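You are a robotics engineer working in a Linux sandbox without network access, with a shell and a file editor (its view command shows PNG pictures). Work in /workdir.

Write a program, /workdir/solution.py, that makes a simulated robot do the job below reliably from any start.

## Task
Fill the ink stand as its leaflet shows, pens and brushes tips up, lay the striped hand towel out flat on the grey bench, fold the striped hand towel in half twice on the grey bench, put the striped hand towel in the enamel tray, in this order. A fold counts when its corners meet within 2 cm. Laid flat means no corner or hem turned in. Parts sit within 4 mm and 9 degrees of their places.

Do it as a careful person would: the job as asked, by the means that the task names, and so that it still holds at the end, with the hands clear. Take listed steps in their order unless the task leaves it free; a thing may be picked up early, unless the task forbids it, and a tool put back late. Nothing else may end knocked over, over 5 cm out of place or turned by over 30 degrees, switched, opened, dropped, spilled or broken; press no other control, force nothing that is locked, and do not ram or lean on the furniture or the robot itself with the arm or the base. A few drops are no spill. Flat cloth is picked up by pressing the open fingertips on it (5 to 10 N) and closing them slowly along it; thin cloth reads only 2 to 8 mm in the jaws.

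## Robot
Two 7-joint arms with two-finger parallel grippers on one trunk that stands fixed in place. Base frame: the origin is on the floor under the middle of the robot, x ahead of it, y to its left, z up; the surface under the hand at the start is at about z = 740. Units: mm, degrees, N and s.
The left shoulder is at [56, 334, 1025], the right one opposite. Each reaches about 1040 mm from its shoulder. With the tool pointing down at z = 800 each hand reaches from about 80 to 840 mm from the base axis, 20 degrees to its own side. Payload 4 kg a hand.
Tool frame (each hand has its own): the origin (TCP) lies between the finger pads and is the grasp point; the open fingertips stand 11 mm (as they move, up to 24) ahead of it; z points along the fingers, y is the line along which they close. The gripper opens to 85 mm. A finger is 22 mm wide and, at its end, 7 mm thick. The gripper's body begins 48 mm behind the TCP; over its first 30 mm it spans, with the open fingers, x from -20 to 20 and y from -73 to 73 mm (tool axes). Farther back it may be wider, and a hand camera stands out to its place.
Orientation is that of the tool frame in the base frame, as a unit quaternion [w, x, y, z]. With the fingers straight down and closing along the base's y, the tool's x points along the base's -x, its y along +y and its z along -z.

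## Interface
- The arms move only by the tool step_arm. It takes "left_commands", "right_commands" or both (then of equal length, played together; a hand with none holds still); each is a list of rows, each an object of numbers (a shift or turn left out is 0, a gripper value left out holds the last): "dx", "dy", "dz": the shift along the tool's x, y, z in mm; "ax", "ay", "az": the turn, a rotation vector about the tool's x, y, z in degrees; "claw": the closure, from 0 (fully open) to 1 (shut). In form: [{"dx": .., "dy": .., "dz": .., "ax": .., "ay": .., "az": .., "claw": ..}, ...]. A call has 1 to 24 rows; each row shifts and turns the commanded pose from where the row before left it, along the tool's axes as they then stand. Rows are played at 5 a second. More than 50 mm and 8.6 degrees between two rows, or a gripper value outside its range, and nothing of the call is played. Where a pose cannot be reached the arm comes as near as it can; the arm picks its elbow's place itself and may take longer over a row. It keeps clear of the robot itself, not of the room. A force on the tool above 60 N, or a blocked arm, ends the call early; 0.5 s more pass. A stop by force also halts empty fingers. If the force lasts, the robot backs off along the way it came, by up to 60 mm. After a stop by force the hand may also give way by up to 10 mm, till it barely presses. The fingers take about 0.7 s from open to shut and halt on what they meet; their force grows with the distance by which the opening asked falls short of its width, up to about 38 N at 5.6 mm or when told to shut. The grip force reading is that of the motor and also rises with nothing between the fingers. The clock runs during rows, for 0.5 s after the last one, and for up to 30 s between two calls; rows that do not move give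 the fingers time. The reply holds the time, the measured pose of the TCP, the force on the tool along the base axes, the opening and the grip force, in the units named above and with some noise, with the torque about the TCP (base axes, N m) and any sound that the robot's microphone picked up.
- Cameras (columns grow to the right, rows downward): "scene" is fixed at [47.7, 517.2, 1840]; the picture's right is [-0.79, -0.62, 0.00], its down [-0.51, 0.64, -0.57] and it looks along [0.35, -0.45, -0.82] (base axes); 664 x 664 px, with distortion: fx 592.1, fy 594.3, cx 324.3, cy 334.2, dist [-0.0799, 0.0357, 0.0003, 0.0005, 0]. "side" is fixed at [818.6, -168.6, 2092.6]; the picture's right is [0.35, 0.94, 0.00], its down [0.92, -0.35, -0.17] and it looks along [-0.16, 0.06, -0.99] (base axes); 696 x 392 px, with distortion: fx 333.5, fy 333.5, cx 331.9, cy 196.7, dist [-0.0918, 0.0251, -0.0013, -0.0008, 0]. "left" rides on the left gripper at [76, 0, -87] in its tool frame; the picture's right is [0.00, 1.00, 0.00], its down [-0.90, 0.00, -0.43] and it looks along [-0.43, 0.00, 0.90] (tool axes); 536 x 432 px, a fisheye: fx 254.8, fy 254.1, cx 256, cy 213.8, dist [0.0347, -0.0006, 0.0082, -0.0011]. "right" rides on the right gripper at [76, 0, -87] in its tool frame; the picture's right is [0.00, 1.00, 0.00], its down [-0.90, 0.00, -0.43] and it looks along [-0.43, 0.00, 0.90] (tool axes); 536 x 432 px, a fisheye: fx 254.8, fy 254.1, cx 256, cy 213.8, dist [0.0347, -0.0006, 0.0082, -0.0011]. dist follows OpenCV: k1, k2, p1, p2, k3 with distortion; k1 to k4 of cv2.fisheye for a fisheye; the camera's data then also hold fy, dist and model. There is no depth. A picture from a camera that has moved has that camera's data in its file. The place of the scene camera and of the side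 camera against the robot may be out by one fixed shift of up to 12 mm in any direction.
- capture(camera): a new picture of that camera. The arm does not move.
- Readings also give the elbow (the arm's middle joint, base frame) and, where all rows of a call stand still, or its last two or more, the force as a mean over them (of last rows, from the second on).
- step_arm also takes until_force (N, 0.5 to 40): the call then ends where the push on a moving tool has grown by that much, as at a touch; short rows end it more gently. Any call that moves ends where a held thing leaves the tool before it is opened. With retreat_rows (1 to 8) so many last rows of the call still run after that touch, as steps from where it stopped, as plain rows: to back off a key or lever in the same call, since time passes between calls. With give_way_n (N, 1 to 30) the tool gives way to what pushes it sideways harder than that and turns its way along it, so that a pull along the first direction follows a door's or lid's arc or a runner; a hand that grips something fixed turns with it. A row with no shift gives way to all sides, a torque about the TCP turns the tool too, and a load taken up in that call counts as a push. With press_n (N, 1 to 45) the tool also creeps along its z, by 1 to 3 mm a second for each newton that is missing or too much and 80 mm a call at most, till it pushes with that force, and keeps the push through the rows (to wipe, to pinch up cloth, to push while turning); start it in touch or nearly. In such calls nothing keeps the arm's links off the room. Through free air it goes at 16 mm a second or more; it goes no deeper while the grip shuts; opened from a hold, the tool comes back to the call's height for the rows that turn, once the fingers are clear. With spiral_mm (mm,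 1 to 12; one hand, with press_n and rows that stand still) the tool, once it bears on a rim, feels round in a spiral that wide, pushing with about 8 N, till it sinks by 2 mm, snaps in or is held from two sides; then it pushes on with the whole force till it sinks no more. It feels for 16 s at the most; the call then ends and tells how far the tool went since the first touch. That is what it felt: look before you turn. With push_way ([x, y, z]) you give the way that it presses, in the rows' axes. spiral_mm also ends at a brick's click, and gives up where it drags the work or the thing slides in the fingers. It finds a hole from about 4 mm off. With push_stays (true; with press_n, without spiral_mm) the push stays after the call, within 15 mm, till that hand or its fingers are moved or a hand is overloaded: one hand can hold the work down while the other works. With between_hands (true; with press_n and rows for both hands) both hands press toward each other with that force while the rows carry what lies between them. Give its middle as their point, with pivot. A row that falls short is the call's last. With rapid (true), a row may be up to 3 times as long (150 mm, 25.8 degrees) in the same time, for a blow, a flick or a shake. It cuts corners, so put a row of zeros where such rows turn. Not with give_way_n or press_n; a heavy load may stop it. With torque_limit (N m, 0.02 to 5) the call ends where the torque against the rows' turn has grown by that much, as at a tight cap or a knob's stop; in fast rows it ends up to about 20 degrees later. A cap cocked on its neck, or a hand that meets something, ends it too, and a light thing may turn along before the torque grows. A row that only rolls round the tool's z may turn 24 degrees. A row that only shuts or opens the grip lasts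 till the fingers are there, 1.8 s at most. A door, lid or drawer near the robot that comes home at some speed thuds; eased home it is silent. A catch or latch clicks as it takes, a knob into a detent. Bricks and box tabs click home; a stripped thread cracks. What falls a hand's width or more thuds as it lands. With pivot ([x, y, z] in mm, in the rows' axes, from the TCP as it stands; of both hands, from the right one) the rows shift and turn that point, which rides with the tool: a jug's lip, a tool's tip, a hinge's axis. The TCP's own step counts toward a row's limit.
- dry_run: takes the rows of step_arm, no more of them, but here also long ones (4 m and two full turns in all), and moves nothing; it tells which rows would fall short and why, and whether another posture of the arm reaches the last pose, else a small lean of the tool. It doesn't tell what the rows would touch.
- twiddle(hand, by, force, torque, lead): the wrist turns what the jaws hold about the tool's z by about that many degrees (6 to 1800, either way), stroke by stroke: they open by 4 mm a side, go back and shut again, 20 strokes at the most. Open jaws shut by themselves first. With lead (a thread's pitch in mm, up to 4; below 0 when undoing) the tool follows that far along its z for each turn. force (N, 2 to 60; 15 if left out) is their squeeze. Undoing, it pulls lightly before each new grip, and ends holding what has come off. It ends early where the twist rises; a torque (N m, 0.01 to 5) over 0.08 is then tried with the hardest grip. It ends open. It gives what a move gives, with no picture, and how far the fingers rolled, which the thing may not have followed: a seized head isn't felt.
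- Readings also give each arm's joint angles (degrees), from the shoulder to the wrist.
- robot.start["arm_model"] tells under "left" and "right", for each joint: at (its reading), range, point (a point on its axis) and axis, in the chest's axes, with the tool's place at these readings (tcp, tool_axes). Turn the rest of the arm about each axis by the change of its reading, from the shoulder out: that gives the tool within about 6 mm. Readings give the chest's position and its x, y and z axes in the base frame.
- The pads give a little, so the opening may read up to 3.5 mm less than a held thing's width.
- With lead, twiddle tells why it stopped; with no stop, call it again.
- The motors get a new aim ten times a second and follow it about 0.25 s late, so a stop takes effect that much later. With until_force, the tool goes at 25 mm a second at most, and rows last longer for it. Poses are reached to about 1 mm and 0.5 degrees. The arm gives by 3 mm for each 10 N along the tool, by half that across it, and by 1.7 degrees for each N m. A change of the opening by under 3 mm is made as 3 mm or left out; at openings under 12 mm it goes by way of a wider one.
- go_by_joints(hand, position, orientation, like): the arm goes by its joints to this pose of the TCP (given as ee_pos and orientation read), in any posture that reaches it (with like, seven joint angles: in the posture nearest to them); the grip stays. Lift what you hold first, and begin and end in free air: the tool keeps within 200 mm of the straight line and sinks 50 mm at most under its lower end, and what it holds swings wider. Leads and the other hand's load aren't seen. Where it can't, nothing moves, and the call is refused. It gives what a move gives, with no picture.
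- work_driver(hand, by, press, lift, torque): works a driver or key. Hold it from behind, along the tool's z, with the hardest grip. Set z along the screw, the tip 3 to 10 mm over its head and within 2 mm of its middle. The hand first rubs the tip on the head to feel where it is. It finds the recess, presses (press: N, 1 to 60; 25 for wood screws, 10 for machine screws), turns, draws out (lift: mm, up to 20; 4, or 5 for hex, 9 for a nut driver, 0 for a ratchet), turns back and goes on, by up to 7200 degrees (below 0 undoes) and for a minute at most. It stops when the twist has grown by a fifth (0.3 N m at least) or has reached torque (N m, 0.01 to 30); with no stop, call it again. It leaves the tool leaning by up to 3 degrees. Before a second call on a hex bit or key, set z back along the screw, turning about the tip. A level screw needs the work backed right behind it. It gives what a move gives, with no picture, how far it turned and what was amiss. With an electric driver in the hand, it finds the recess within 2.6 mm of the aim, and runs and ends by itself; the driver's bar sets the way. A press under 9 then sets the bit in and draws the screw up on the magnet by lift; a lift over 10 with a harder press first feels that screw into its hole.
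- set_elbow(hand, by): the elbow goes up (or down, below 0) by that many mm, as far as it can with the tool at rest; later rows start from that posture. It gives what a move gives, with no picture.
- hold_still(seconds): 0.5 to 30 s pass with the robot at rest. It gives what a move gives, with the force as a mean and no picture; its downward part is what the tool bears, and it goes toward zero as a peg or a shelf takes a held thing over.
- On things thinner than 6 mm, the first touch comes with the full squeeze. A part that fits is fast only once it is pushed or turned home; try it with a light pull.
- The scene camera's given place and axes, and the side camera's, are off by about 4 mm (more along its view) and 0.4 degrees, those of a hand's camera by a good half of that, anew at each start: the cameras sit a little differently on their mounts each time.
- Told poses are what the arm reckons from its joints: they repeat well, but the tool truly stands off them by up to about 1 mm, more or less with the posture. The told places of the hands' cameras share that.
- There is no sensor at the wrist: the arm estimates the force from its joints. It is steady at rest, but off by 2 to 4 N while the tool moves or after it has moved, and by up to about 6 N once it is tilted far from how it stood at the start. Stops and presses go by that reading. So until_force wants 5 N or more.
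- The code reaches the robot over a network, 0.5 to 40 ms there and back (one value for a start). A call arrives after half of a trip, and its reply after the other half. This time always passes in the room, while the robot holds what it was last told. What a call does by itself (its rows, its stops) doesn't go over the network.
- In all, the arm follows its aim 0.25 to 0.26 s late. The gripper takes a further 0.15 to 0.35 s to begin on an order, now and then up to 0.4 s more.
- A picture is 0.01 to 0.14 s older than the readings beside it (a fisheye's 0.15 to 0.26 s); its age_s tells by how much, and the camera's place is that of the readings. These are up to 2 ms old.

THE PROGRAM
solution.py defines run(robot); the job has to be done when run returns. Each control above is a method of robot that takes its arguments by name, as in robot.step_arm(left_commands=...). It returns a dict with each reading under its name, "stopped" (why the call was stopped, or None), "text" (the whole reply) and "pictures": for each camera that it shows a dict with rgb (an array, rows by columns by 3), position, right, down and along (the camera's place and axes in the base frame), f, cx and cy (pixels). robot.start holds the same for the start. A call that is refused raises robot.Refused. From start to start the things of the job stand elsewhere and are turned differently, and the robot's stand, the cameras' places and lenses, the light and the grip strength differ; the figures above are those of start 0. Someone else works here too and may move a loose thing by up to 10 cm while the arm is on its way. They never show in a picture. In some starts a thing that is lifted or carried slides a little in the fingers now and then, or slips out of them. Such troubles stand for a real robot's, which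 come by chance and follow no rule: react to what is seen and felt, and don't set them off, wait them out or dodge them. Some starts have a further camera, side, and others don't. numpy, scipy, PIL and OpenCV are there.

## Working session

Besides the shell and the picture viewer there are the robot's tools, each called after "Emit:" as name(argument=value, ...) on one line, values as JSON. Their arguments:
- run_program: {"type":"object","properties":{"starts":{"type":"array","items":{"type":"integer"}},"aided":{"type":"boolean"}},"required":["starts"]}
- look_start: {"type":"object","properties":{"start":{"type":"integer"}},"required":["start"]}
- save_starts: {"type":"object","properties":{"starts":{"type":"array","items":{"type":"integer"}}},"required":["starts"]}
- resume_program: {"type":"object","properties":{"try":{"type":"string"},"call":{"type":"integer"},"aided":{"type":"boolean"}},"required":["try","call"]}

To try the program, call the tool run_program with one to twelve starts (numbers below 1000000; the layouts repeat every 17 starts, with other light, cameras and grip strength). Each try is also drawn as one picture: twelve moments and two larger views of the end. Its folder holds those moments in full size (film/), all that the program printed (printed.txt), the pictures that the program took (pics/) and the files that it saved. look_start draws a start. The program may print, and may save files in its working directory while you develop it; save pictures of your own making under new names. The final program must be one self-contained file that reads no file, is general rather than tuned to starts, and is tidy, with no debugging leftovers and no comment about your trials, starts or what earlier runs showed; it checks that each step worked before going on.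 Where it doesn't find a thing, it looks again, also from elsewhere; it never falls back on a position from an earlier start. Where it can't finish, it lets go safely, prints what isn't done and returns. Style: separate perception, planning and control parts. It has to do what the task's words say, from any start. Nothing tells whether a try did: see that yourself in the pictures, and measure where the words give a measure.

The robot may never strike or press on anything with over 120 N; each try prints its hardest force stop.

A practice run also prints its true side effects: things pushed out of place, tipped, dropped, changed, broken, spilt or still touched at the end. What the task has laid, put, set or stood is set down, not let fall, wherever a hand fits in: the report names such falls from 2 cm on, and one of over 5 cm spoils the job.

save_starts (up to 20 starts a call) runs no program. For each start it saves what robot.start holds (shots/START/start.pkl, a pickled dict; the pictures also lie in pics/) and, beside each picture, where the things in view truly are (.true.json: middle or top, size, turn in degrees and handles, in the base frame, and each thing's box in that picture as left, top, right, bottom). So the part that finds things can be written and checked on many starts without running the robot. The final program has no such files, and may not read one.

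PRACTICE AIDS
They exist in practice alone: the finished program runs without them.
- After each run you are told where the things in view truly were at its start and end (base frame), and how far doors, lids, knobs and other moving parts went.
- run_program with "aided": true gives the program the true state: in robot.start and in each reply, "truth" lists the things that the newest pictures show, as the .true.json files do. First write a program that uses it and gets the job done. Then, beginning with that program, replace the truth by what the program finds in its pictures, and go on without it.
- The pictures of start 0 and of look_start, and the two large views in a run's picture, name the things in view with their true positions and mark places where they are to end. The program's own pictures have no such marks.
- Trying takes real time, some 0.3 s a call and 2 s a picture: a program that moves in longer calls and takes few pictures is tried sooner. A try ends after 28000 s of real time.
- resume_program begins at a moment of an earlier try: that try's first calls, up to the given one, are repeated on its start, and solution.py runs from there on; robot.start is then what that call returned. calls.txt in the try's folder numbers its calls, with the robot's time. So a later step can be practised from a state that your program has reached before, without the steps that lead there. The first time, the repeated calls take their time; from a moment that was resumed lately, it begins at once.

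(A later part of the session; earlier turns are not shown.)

View /workdir/v/a.png

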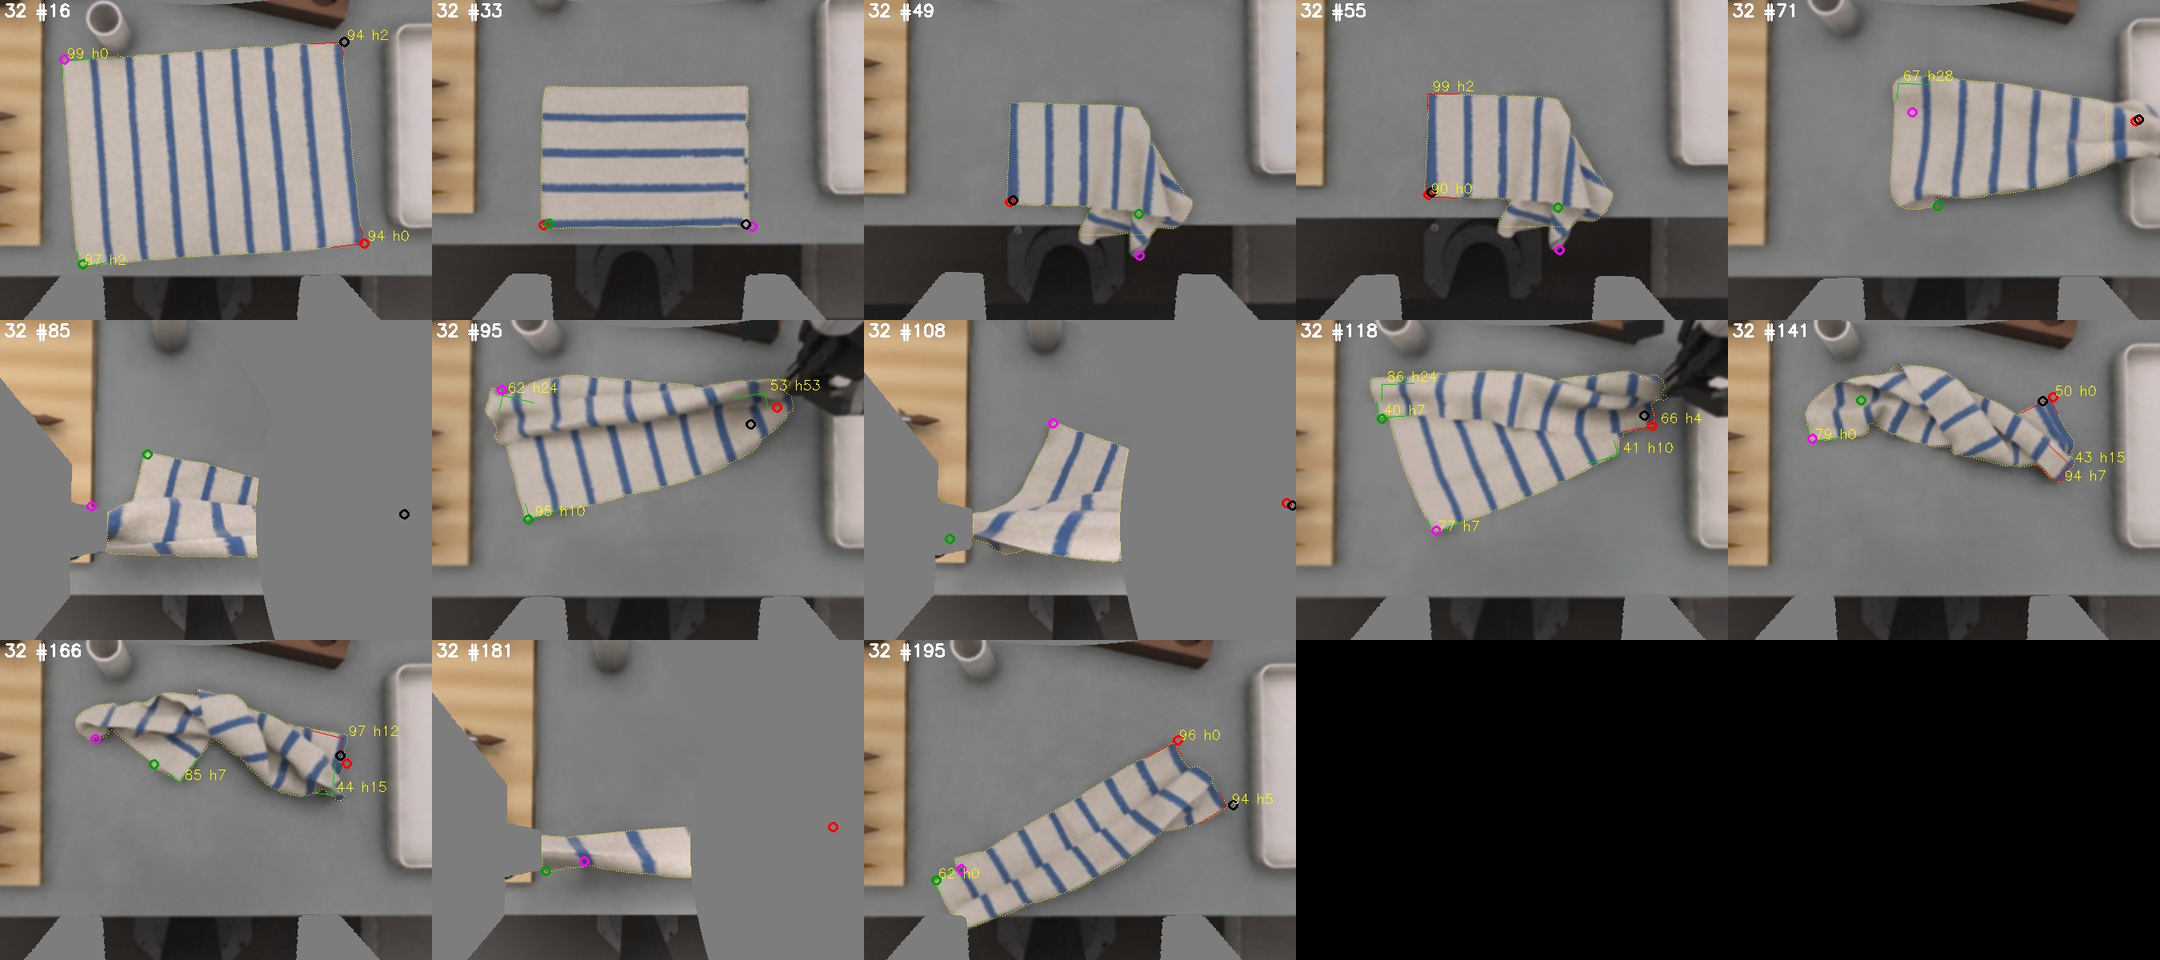

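```bash
cd /workdir; sed -n '/#16 t148 fold plan/,/#24 t181 took/p;/#33 t204 fold plan/,/#40 t227 took/p' runs/035*/log.txt | grep press | cut -c1-150; for r in 029 030 032; do echo $r; grep press runs/$r*/log.txt | head -6 | cut -c1-150; done; tail -3 runs/035*/calls.txt | cut -c1-150; grep -n capture runs/035*/calls.txt | head -12 | cut -c1-100
```

```text
  #22 t166 L 5 [334.7 -42.4 763.3] w44.5 F [-1.5  1.5  9.4] {'press_n': 9.0} 
  #22 t166 R 5 [565.4 -23.3 763.5] w44.8 F [-4.4 -1.6  9.2] {'press_n': 9.0} 
  #23 t180 L 8 [335.3 -42.9 765.8] w2.5 F [-1.5  2.  10.2] {'press_n': 9.0} 
  #23 t180 R 8 [566.9 -23.3 765.8] w3.1 F [-0.6 -1.   8.7] {'press_n': 9.0} 
  #37 t215 L 5 [332.4 -34.9 764.2] w50.7 F [-1.5  4.2  7.2] {'press_n': 9.0} 
  #37 t215 R 5 [477.9 -34.  763.5] w50.7 F [-2.5  0.4  6.4] {'press_n': 9.0} 
  #38 t224 L 9 [332.8 -35.2 767.5] w5.3 F [0.4 1.  8.8] {'press_n': 9.0} 
  #38 t224 R 9 [478.7 -33.3 766.7] w3.1 F [-3.4  0.6 10.3] {'press_n': 9.0} 
  #39 t226 L 4 [332.1 -34.4 768.1] w2.5 F [-0.4  3.3  2.9] {'press_n': 3.0} 
  #39 t226 R 4 [478.5 -33.7 766.9] w2.8 F [-1.9  0.1  3.5] {'press_n': 3.0} 
029
  #6 t180 L 5 [381.5 -42.9 767.2] w50.4 F [-1.6  2.4  1.5] {'press_n': 9.0} 
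  #6 t180 R 5 [486.3 -38.5 765. ] w50.4 F [-1.2  1.1  0.9] {'press_n': 9.0} 
  #7 t188 L 9 [383.9 -43.7 768.6] w5.3 F [-1.2  1.1  8.9] {'press_n': 9.0} 
  #7 t188 R 9 [486.7 -37.5 767.5] w4.8 F [-2.  -1.4  8.6] {'press_n': 9.0} 
  #8 t190 L 4 [382.6 -42.9 769.2] w3.1 F [0.5 1.4 3.4] {'press_n': 3.0} 
  #8 t190 R 4 [486.4 -37.9 767.6] w4.8 F [-1.3 -0.6  3.8] {'press_n': 3.0} 
030
  #11 t183 L 5 [378.8 -41.4 765.4] w50.7 F [-1.7  2.4  6.8] {'press_n': 9.0} 
  #11 t183 R 5 [483.4 -36.5 763.8] w51.2 F [-2.1 -1.6  9.6] {'press_n': 9.0} 
  #12 t191 L 9 [379.4 -42.3 768.8] w3.9 F [-0.1  1.8  9.3] {'press_n': 9.0} 
  #12 t191 R 9 [483.7 -34.9 767.2] w5.3 F [-2.5 -0.2 10.8] {'press_n': 9.0} 
  #13 t193 L 4 [378.6 -41.7 769.1] w3.9 F [0.6 0.3 3.3] {'press_n': 3.0} 
  #13 t193 R 4 [484.  -35.5 767.6] w4.8 F [-2.2  0.4  3.8] {'press_n': 3.0} 
032
  #9 t177 L 5 [382.7 -38.8 765.2] w50.7 F [-1.9  3.7  6.5] {'press_n': 9.0} 
  #9 t177 R 5 [487.6 -35.2 764.3] w48.7 F [-0.3  0.4  9.2] {'press_n': 9.0} 
  #10 t186 L 9 [382.5 -39.9 768.1] w3.9 F [-1.8  1.1 10.5] {'press_n': 9.0} 
  #10 t186 R 9 [487.9 -34.4 767.3] w3.9 F [-0.2  1.   9.2] {'press_n': 9.0} 
  #13 t190 L 4 [380.6 -41.  768.3] w3.9 F [-1.5  2.3  8.4] {'press_n': 9.0} 
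  #13 t190 R 4 [487.  -36.3 766. ] w3.9 F [-3.3 -1.5 10.3] {'press_n': 9.0} 
259 552.0 s step_arm
260 555.0 s step_arm
261 556.9 s step_arm
4:4 11.8 s capture
6:6 12.8 s capture
10:10 18.2 s capture
13:13 22.8 s capture
16:16 25.7 s capture
27:27 61.2 s capture
30:30 63.3 s capture
45:45 101.8 s capture
47:47 103.0 s capture
60:60 124.6 s capture
63:63 126.7 s capture
67:67 132.3 s capture
```

```bash
cd /workdir; ls; wc -l src/*.py
```

```text
__pycache__
ed.py
k1.py
k2.py
k3.py
k4.py
k5.py
lg.sh
mk.sh
mont.py
pics
runs
shots
solution.py
src
src_034
start0
t1.py
t2.py
t3.py
t4.py
tl.py
v
var.txt
   102 src/a_head.py
   202 src/b1_view.py
   408 src/b2_things.py
   111 src/b3_scene.py
   214 src/b4_towel.py
   120 src/c0_arm.py
   263 src/c1_plan.py
   234 src/c2_towel.py
    20 src/cam.py
   105 src/d_hands.py
    98 src/e1_work.py
   285 src/e2_stand.py
   421 src/e3_towel.py
    15 src/kin.py
    29 src/y1.py
     9 src/y2.py
     6 src/y3.py
    14 src/y4.py
    53 src/y5.py
    96 src/z_log.py
  2805 total
```

```bash
cd /workdir; cat src/e3_towel.py
```

```text
class TowelWork:
    """Looking at the towel and taking hold of it, for the three steps that handle it."""

    def __init__(self, worker):
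        self.worker, self.hands = worker, worker.hands
        self.holds = {}
        worker.survey()
        self.settle()

    @property
    def scene(self):
        return self.worker.scene

    def settle(self):
        """Choose where the towel is to lie, from the latest survey."""
        self.solid = Relief(self.scene, towel=False)
        self.place = flat_place(self.solid, self.scene)
        self.edge = level_frame((self.scene.front, self.place.point[1]), BENCH_Z, 0.0)

    def find(self):
        """The towel and its free corners. Where it does not show, the whole bench is looked over again."""
        for aside in (0.0, 45.0, -45.0):
            middle = self.scene.towel_middle()
            if middle is not None:
                cloth, corners = self.inspect("right", middle if distance(middle, self.place.point) > 70.0 else self.place.point[:2])
                if cloth.area > 0.15 * TOWEL_LENGTH * TOWEL_WIDTH:
                    return cloth, corners
            self.worker.survey(aside)
            self.settle()
        raise Unfinished("the towel was not found on the bench")

    def inspect(self, hand, middle):
        """The towel and its free corners, from two looks."""
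        cloths = []
        if not self.holds:
            self.worker.make_way_for(hand, Relief(self.scene))
        for aside in (70.0, -20.0):
            pose = viewpoint(hand, self.solid, middle + [0.0, aside * SIDE[hand]], 345.0, 0.0, tilts=(8.0, 20.0))
            if pose is not None:
                self.worker.reach(hand, pose, Relief(self.scene), opening=85.0)
            cloths.append(Cloth(self.worker.look(hand), self.scene, middle))
        corners = [seen_twice(first, second, corner) for first, second in zip(cloths, cloths[::-1]) for corner in first.corners()]
        corners.sort(key=lambda corner: -corner.score)
        corners = [corner for index, corner in enumerate(corners) if all(distance(corner.point, other.point) > 15.0 for other in corners[:index])]
        self.scene.towel_seen(cloths[-1])
        note("inspect", hand, cloths[-1], corners)
        return cloths[-1], corners

    def easiest(self, holds, route_for):
        """Of several holds for one hand, the one that strains the arm least on the route to come."""
        def strain(hold):
            path = path_through(hold.hand, [hold.tool, hold.tool, *route_for(hold)])
            return max(-2.0, self.hands.arms[hold.hand].best_posture(self.hands.joints(hold.hand), path, self.solid.wall)[1])

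        return min(holds, key=strain) if len(holds) > 1 else holds[0]

    def holding(self, hand):
        return hand in self.holds and 0.5 < self.hands.opening(hand) < 30.0

    def take(self, holds, route_for):
        """Pinch the towel with one hand or both; tell whether all have hold."""
        hands, relief = self.hands, Relief(self.scene)
        if len(holds) == 1 and not self.holds:
            self.worker.make_way_for(holds[0].hand, relief)
        for hold in sorted(holds, key=lambda hold: hold.hand != "right"):
            above = hold.tool.shifted(UP * (35.0 if hold.corner else 75.0))
            if not self.worker.reach(hold.hand, above, relief, opening=hold.opening, then=[hold.tool, *route_for(hold)]):
                return False
        self.worker.pinch({hold.hand: hold.tool for hold in holds}, holds[0].opening, {hold.hand: hold.shift for hold in holds})
        self.holds.update({hold.hand: hold for hold in holds})
        note("took", {hold.hand: (hands.opening(hold.hand), hold.corner and (hold.corner.free, kind_of(hold.corner)[1] * SIDE[hold.hand])) for hold in holds})
        return all(self.holding(hold.hand) for hold in holds)

    def carry(self, route_for, step=25.0, **options):
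        """Take every holding hand along its route; tell whether they all got there with the towel."""
        stopped = self.hands.follow({hand: route_for(hold) for hand, hold in self.holds.items()}, step=step, **options)
        self.scene.towel_moved(self.place)
        return stopped is None and all(map(self.holding, self.holds))

    def shake(self, swing):
        """Loosen the folds of the hanging towel."""
        aim = dict(self.hands.aim)
        return self.carry(lambda hold: [aim[hold.hand].shifted(np.multiply(swing, share)) for share in (1, -1, 1, -1, 1, -1, 0, 0)], 140.0, rapid=True)

    def let_go(self, *hands):
        if hands:
            self.hands.stay(hands, 2, opening=30.0)
            self.hands.follow({hand: [self.hands.aim[hand].shifted(UP * 60.0 - self.hands.aim[hand].axes[:, 2] * 30.0)] for hand in hands}, step=25.0)
        for hand in hands:
            del self.holds[hand]

    def give_up_holds(self):
        """Whatever still hangs from the hands is first laid in the middle of its place."""
        hands, place = self.hands, self.place
        for _ in range(3):
            self.let_go(*[hand for hand in self.holds if not self.holding(hand)])
            tips = [tip_of(hands.aim[hand]) for hand in self.holds]
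            if all(tip[2] < BENCH_Z + 30.0 and tip[0] > self.scene.front + 10.0 for tip in tips):
                break
            if len(tips) == 2:
                span = distance(*tips) - 15.0
                self.carry(lambda hold: [*diagonal_route(hold, place, span, True)[:-1], hold.pose(place, 85.0, span / 2, 20.0)])
                continue
            self.worker.make_way_for(next(iter(self.holds)), Relief(self.scene))
            drawn_out = tips[0][2] < BENCH_Z + 70.0 and tips[0][0] > self.scene.front + 30.0
            self.carry(lambda hold: ([] if drawn_out else raise_route(hold, place, hands.aim[hold.hand]) + draw_route(hold, place))
                       + [hold.pose(place, 20.0, 150.0, 18.0, (10.0, 0.0))])
        self.let_go(*self.holds)


class Spreader:
    """The second step: find the two corners of a long hem, let the towel hang from them and lay it out."""

    def __init__(self, work):
        self.work, self.hands = work, work.hands
        self.diagonal_end = None

    def run(self):
        """The frame of the towel once it lies flat on the bench."""
        work, slides, sweeps = self.work, 0, 0
        for _ in range(18):
            cloth, corners = work.find()
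            frame, missing = open_frame(cloth, corners)
            note("open", frame, missing)
            if frame is not None:
                outline, wanted = (footprint(each, (TOWEL_WIDTH, TOWEL_LENGTH)) for each in (frame, work.place))
                off = np.linalg.norm(outline - wanted, axis=1).max()
                if slides < 3 and off < 170.0 and (outline[:, 0].min() < work.scene.front + 2.0 or (missing and off > 22.0)):
                    self.slide(frame, work.place.shifted([3.0, 0.0, 0.0]))
                    slides += 1
                    continue
                if not missing:
                    return frame
                if sweeps < len(missing):
                    self.sweep_out(frame, *missing[sweeps % len(missing)])
                    sweeps += 1
                    continue
                corners = self.hem_with(frame, *missing[0])
            slides = sweeps = 0
            corners = [corner for corner in corners if corner.score > 0.55 and corner.height < 14.0]
            pair = self.long_pair(corners)
            if pair is None:
                self.work_from_one_corner(cloth, corners)
            elif work.take(pair, self.spread_route):
                self.stretch_and_lay()
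            work.give_up_holds()
        raise Unfinished("the towel is not laid out flat")

    @staticmethod
    def hem_with(frame, x, y):
        """The ends of a long hem, of which the one at y is turned in. Laid anew over the bench's edge, a corner that
        was turned under is scraped open or comes to lie on top."""
        turned, other = corner_of(frame, x, y), corner_of(frame, x, -y)
        turned.point, turned.striped = turned.inside(36.0, 0.0), True
        return [turned, other]

    def spread_route(self, hold):
        return [hang_pose(hold, self.work.place, LONG_SPAN), *edge_route(hold, self.work.edge, LONG_SPAN)]

    def long_pair(self, corners):
        """Holds for both hands on two corners whose long hems point at each other."""
        work, pairs = self.work, []
        for left in corners:
            for right in corners:
                across = left.point - right.point
                skew = max(angle_between(right.long, across), angle_between(left.long, -across))
                if left.striped != right.striped and 160.0 < np.linalg.norm(across) < TOWEL_LENGTH + 12.0 and across[1] > 0.5 * abs(across[0]) and skew < 60.0:
                    pairs.append((0.01 * skew - left.score - right.score, left, right))
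        for _, left, right in sorted(pairs, key=lambda pair: pair[0]):
            holds = [corner_holds(hand, corner, work.solid, work.scene) for hand, corner in zip(HANDS, (left, right))]
            if all(holds):
                pair = [work.easiest(choices, self.spread_route) for choices in holds]
                if hands_apart(pair[0].tool, pair[1].tool) > 35.0:
                    return pair
        return None

    def work_from_one_corner(self, cloth, corners):
        """The right hand keeps one corner while the left tries others. Drawn out, the towel ends in a corner;
        stretched between those two and laid down, it shows the other two."""
        work, place = self.work, self.work.place

        def route(hold):
            return raise_route(hold, place, hold.tool) + draw_route(hold, place) + self.spread_route(hold)

        choices = [corner_holds("right", corner, work.solid, work.scene) for corner in sorted(corners, key=lambda corner: -corner_merit(corner))]
        choices += [plain_holds("right", point, work.solid, work.scene) for point in cloth.tips()]
        anchor = next((work.easiest(holds, route) for holds in choices if holds), None)
        if anchor is None or not work.take([anchor], route) or not work.carry(lambda hold: raise_route(hold, place, hold.tool), 30.0):
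            return
        if not work.carry(lambda hold: draw_route(hold, place), 30.0) or anchor.corner is None or self.hands.opening("right") > 4.5:
            return
        self.diagonal_end = None
        for _ in range(3):
            second = self.second_hold(anchor, *work.inspect("left", place.point[:2]))
            if second is None:
                return
            if not work.take([second], self.spread_route):
                work.let_go(*work.holds.keys() & {"left"})
            elif not self.stretch_and_lay():
                return

    def second_hold(self, anchor, cloth, corners):
        """A hold for the left hand on the other corner of the held hem, or else on the far end of the towel."""
        work, held = self.work, self.hands.aim["right"]
        others = [corner for corner in corners if corner.striped != anchor.corner.striped and corner.score > 0.5 and corner.height < 14.0]
        others.sort(key=lambda corner: (distance(corner.point, held.point) > TOWEL_LENGTH + 5.0) - corner_merit(corner))
        tips = sorted(cloth.tips(), key=lambda point: -distance(point, held.point))
        if self.diagonal_end is not None:
            others = [corner for corner in others if distance(corner.point, self.diagonal_end) > 75.0]
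            tips = [point for point in tips if distance(point, self.diagonal_end) > 75.0]
        choices = [corner_holds("left", corner, work.solid, work.scene) for corner in others]
        choices += [plain_holds("left", point, work.solid, work.scene) for point in tips[:2]]
        choices = [[hold for hold in holds if hands_apart(hold.tool, held) > 35.0 and distance(hold.tool.point, held.point) > 170.0] for holds in choices]
        return next((work.easiest(holds, self.spread_route) for holds in choices if holds), None)

    def stretch(self):
        """Lift the towel, pull it taut and shake it; the span between the hands, or None."""
        work, hands, place = self.work, self.hands, self.work.place
        span = np.clip(distance(hands.aim["left"].point, hands.aim["right"].point) - 25.0, 235.0, 370.0)
        if not work.carry(lambda hold: [hang_pose(hold, place, span)]):
            return None
        hands.rest()
        work.carry(lambda hold: [hang_pose(hold, place, 435.0)], 5.0, until_force=6.0)
        span = distance(tip_of(hands.pose("left")), tip_of(hands.pose("right"))) - 6.0
        note("stretched", span)
        if all(map(work.holding, HANDS)) and work.carry(lambda hold: [hang_pose(hold, place, span - 35.0)]) and work.shake([50.0, 0.0, 35.0]):
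            note("shaken")
            return span
        return None

    def stretch_and_lay(self):
        """Lay down what the hands hold. Unless it was a long hem, the right hand keeps its hold and True is returned."""
        work, place = self.work, self.work.place
        span = self.stretch()
        if span is None:
            return False
        if -55.0 < span - LONG_SPAN < 35.0:
            if not work.carry(lambda hold: edge_route(hold, work.edge, span)[:2]):
                return False
            if self.trails_open():
                self.lay_over_edge(span)
                return False
        away = kind_of(work.holds["right"].corner)[1] < 0
        if not work.carry(lambda hold: [hang_pose(hold, place, span), *diagonal_route(hold, place, span, away)]):
            return False
        self.diagonal_end = tip_of(self.hands.aim["left"]) if span > LONG_SPAN + 35.0 else None
        work.let_go("left")
        return True

    def trails_open(self):
        """Whether the whole lower hem trails far behind the hands, so that the towel will stay on the bench when let go."""
        for hand in HANDS:
            tip = tip_of(self.hands.aim[hand])[:2]
            cloth = Cloth(self.work.worker.look(hand), self.work.scene, tip + [60.0, -100.0 * SIDE[hand]])
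            wide = cloth.covered(tip + grid([50.0, 65.0, 80.0], -SIDE[hand] * np.array([35.0, 90.0, 150.0]))) > 0.9
            note("trail", hand, cloth, wide, [int(cloth.plan.xy[:, 0, 0][cloth.mask[:, int(cloth.plan.cells(tip - [0, SIDE[hand] * y])[0])]].max(initial=0) - tip[0]) for y in (35, 90, 150)])
            if not wide:
                return False
        return True

    def lay_over_edge(self, span):
        """A pinched hem stays turned in. Let go over the bench's edge it falls open; the towel is slid back later."""
        work = self.work
        if work.carry(lambda hold: edge_route(hold, work.edge, span)[2:]):
            self.hands.stay(HANDS, 4, opening=34.0)
            self.hands.follow({hand: [self.hands.aim[hand].shifted(UP * 50.0)] for hand in HANDS}, step=20.0)
            work.holds.clear()
            note("released")

    def slide(self, frame, goal):
        """Draw the open towel from one frame to another under the closed fingertips of both hands."""
        work, hands, poses = self.work, self.hands, {}
        for hand in HANDS:
            spot = [TOWEL_WIDTH / 2 - 45.0, SIDE[hand] * (TOWEL_LENGTH / 2 - 48.0), 0.0]
            poses[hand] = sliding_poses(hand, frame.place(spot), goal.place(spot), facing_and_lean(hand, hands.aim[hand].axes)[0], work.solid)
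        for hand in HANDS[::-1]:
            if poses[hand] is None or not work.worker.reach(hand, poses[hand][0].shifted(UP * 25.0), work.solid, opening=0.0, then=poses[hand]):
                return
        hands.follow({hand: poses[hand][:1] for hand in HANDS}, until_force=8.0)
        hands.stay(HANDS, 4, press_n=6.0)
        hands.follow({hand: [hands.aim[hand].shifted(end.point - start.point)] for hand, (start, end) in poses.items()}, step=10.0, press_n=6.0)
        hands.follow({hand: [hands.aim[hand].shifted(UP * 40.0)] for hand in HANDS}, step=20.0)
        hands.forget_press(HANDS)
        note("slid")

    def sweep_out(self, frame, x, y):
        """One hand pins the towel while the other strokes outward just above it, to turn back a corner that lies on top."""
        work, hands = self.work, self.hands
        hand, other = HANDS if y > 0 else HANDS[::-1]
        pin = frame.place([0.0, -y * (TOWEL_LENGTH / 2 - 60.0), 0.0])
        poses = {other: sliding_poses(other, pin, pin, 0.0, work.solid), hand: sweeping_poses(hand, corner_of(frame, x, y), 0.0, work.solid)}
        for each in HANDS[::-1]:
            if poses[each] is None or not work.worker.reach(each, poses[each][0].shifted(UP * 25.0), work.solid, opening=0.0, then=poses[each]):
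                return
        for each in (other, hand):
            hands.move(each, poses[each][0].shifted(-UP * 8.0), until_force=7.0)
        start, end = (pose.at_height(hands.pose(hand).point[2] + 2.0) for pose in poses[hand])
        hands.move(hand, start, end, step=10.0)
        hands.follow({each: [hands.aim[each].shifted(UP * 40.0)] for each in HANDS}, step=20.0)
        note("swept")


class Folder:
    """The last two steps. A fold is made by lifting the towel at its middle line and laying it down again."""

    def __init__(self, work):
        self.work, self.hands = work, work.hands

    def run(self, flat):
        """Tell whether the towel lies in the tray, folded twice."""
        work, front = self.work, self.work.scene.front
        half = self.fold(flat, TOWEL_WIDTH - 2 * HEM_OFFSET, TOWEL_LENGTH / 2, HEM_OPENING, work.place.point[1])
        if half is None or not half.measures(TOWEL_WIDTH, TOWEL_LENGTH / 2, 99.0):
            return False
        packet = self.fold(half.frame, half.depth - 2 * INSET, TOWEL_WIDTH / 2, OPEN2, packet_side(work.solid, front, work.place))
        return packet is not None and packet.measures(TOWEL_LENGTH / 2, TOWEL_WIDTH / 2, 99.0) and self.put_in_tray(packet)

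    def fold(self, frame, span, depth, opening, side):
        """Fold along the x of a frame, to `depth`. The hands turn the towel in the air, so that it ends at y = `side`
        with its crease away from the robot. Return its outline, or None."""
        work, front = self.work, self.work.scene.front
        crease = level_frame(frame.point, BENCH_Z, frame.yaw + 90.0)
        holds = crease_holds(crease, span, opening, work.solid)
        plan = best_drape([Drape(crease, level_frame((front + depth + ahead, side), BENCH_Z, 0.0), span - 2.0, depth - 14.0, lean, front)
                           for lean in (40.0, 34.0, 28.0, 22.0, 15.0) for ahead in (6.0, -6.0)], holds, work.solid)
        note("fold plan", [hold.tilt for hold in holds], plan.lean, plan.end, plan.spare(holds, work.solid))
        return self.outline(plan.end.place([10.0 - depth / 2, 0.0, 0.0])) if work.take(holds, plan.route) and self.drape(plan) else None

    def drape(self, plan):
        """Lay down what the hands hold and let go; tell whether that went through."""
        work = self.work
        done = work.carry(lambda hold: plan.route(hold)[:5], 20.0)
        note("fold hangs")
        done = done and work.carry(lambda hold: plan.route(hold)[5:], 20.0)
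        note("fold laid", done, plan.lean)
        if done:
            self.hands.stay(work.holds, 2, opening=plan.OPENING)
            self.hands.follow({hand: plan.retreat(hold) for hand, hold in work.holds.items()}, step=15.0)
            work.holds.clear()
        return done

    def look_down(self, point):
        work = self.work
        return work.worker.look_down("right", point, 345.0, Relief(work.scene), facing=0.0, tilts=(8.0, 20.0)) or work.worker.look("right")

    def outline(self, middle):
        """The folded towel as it lies about `middle`."""
        cloth = Cloth(self.look_down(middle), self.work.scene, middle[:2], BENCH_Z + 5.0)
        self.work.scene.towel_seen(cloth)
        folded = Folded.of(cloth)
        note("fold seen", cloth, folded and folded.frame, folded and folded.breadth, folded and folded.depth, folded and 100 * folded.filled)
        return folded

    def push(self, packet):
        """Push the folded towel by its crease till its open end stands over the bench's front edge."""
        work, hands = self.work, self.hands
        start, end = pushing_poses(packet, work.scene.front)
        if work.worker.travel("right", start.shifted(UP * 30.0), work.solid, opening=60.0, then=[start, end]):
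            hands.move("right", start, until_force=8.0)
            hands.stay(["right"], 3, press_n=5.0)
            hands.move("right", end.at_height(hands.aim["right"].point[2]), step=6.0, press_n=5.0)
            hands.move("right", hands.aim["right"].shifted([12.0, 0.0, 8.0]), hands.aim["right"].shifted([14.0, 0.0, 45.0]), step=15.0)
            hands.forget_press(["right"])

    def look_at_tray(self):
        """Update the tray's frame from a look at it, or else from a survey."""
        work = self.work
        for aside in (0.0, 45.0, -45.0):
            tray = work.scene.tray
            if tray is not None:
                tray = find_tray(Plan.around([self.look_down(tray.point)], tray.point, 250.0, BENCH_Z + 20.0, 2.0))
            if tray is not None:
                work.scene.tray = tray
                return
            work.worker.survey(aside)
        if work.scene.tray is None:
            raise Unfinished("the enamel tray was not found")

    def put_in_tray(self, packet):
        """The folded towel is carried by its open end, so that its layers cannot shift."""
        work, front = self.work, self.work.scene.front
        self.look_at_tray()
        for _ in range(5):
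            if packet.frame.place([packet.depth / 2, 0.0, 0.0])[0] > front + TOWEL_WIDTH / 2 - TAIL_OVERHANG + 12.0:
                self.push(packet)
            elif self.carry_to_tray(packet.frame.point[1]):
                tray = work.scene.tray
                cloth = Cloth(self.look_down(tray.point), work.scene, tray.point[:2], TRAY_FLOOR + 8.0, tray=True)
                note("fold seen", cloth, "in tray", tray, lies_in_tray(cloth, tray))
                return lies_in_tray(cloth, tray)
            elif work.holds:
                return False
            packet = self.outline(packet.frame.point)
            if packet is None or abs(packet.frame.yaw) > 30.0 or packet.filled < 0.8:
                return False
        return False

    def carry_to_tray(self, side):
        """Take the overhanging end, whose middle is at y = `side`, and lay the towel across the tray."""
        work, hands, tray, front = self.work, self.hands, self.work.scene.tray, self.work.scene.front
        hold = Hold("right", None, 76.0, np.zeros(2))
        for aside in np.arange(0.0, 61.0, 6.0):
            edge = level_frame((front, side + aside), BENCH_Z, 0.0)
            *approach, shut = tail_route(hold, edge)
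            if all(reachable("right", pose.shifted([0.0, -18.0, 0.0])) for pose in (*approach, shut)):
                break
        across = level_frame(tray.point, TRAY_FLOOR, wrap(tray.yaw, 180.0) - 90.0)
        plan = best_drape([Drape(edge.shifted([15.0, 0.0, 0.0]), across.shifted(across.axes @ [38.0, aside, 0.0]), 0.0, TOWEL_WIDTH / 2 - 25.0, lean)
                           for lean in (34.0, 28.0, 22.0, 15.0, 8.0)], [hold], work.solid)
        note("fold plan", aside, plan.lean, plan.end, plan.spare([hold], work.solid))
        if not work.worker.travel("right", approach[0], Relief(work.scene), opening=hold.opening, then=[*approach[1:], *plan.route(hold)]):
            return False
        if hands.move("right", *approach[1:3], step=15.0) is None and hands.move("right", approach[3], step=8.0) is None:
            hands.play({"right": line_of("right", approach[3], shut, 8) + [shut] * 2}, np.r_[np.linspace(hold.opening, 0.0, 8), 0.0, 0.0])
            note("fold held", hands.opening("right"))
            if 0.5 < hands.opening("right") < 30.0:
                work.holds["right"] = hold
                return self.drape(plan)
        hands.move("right", approach[1], approach[0], step=15.0, opening=hold.opening)
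        return False
```

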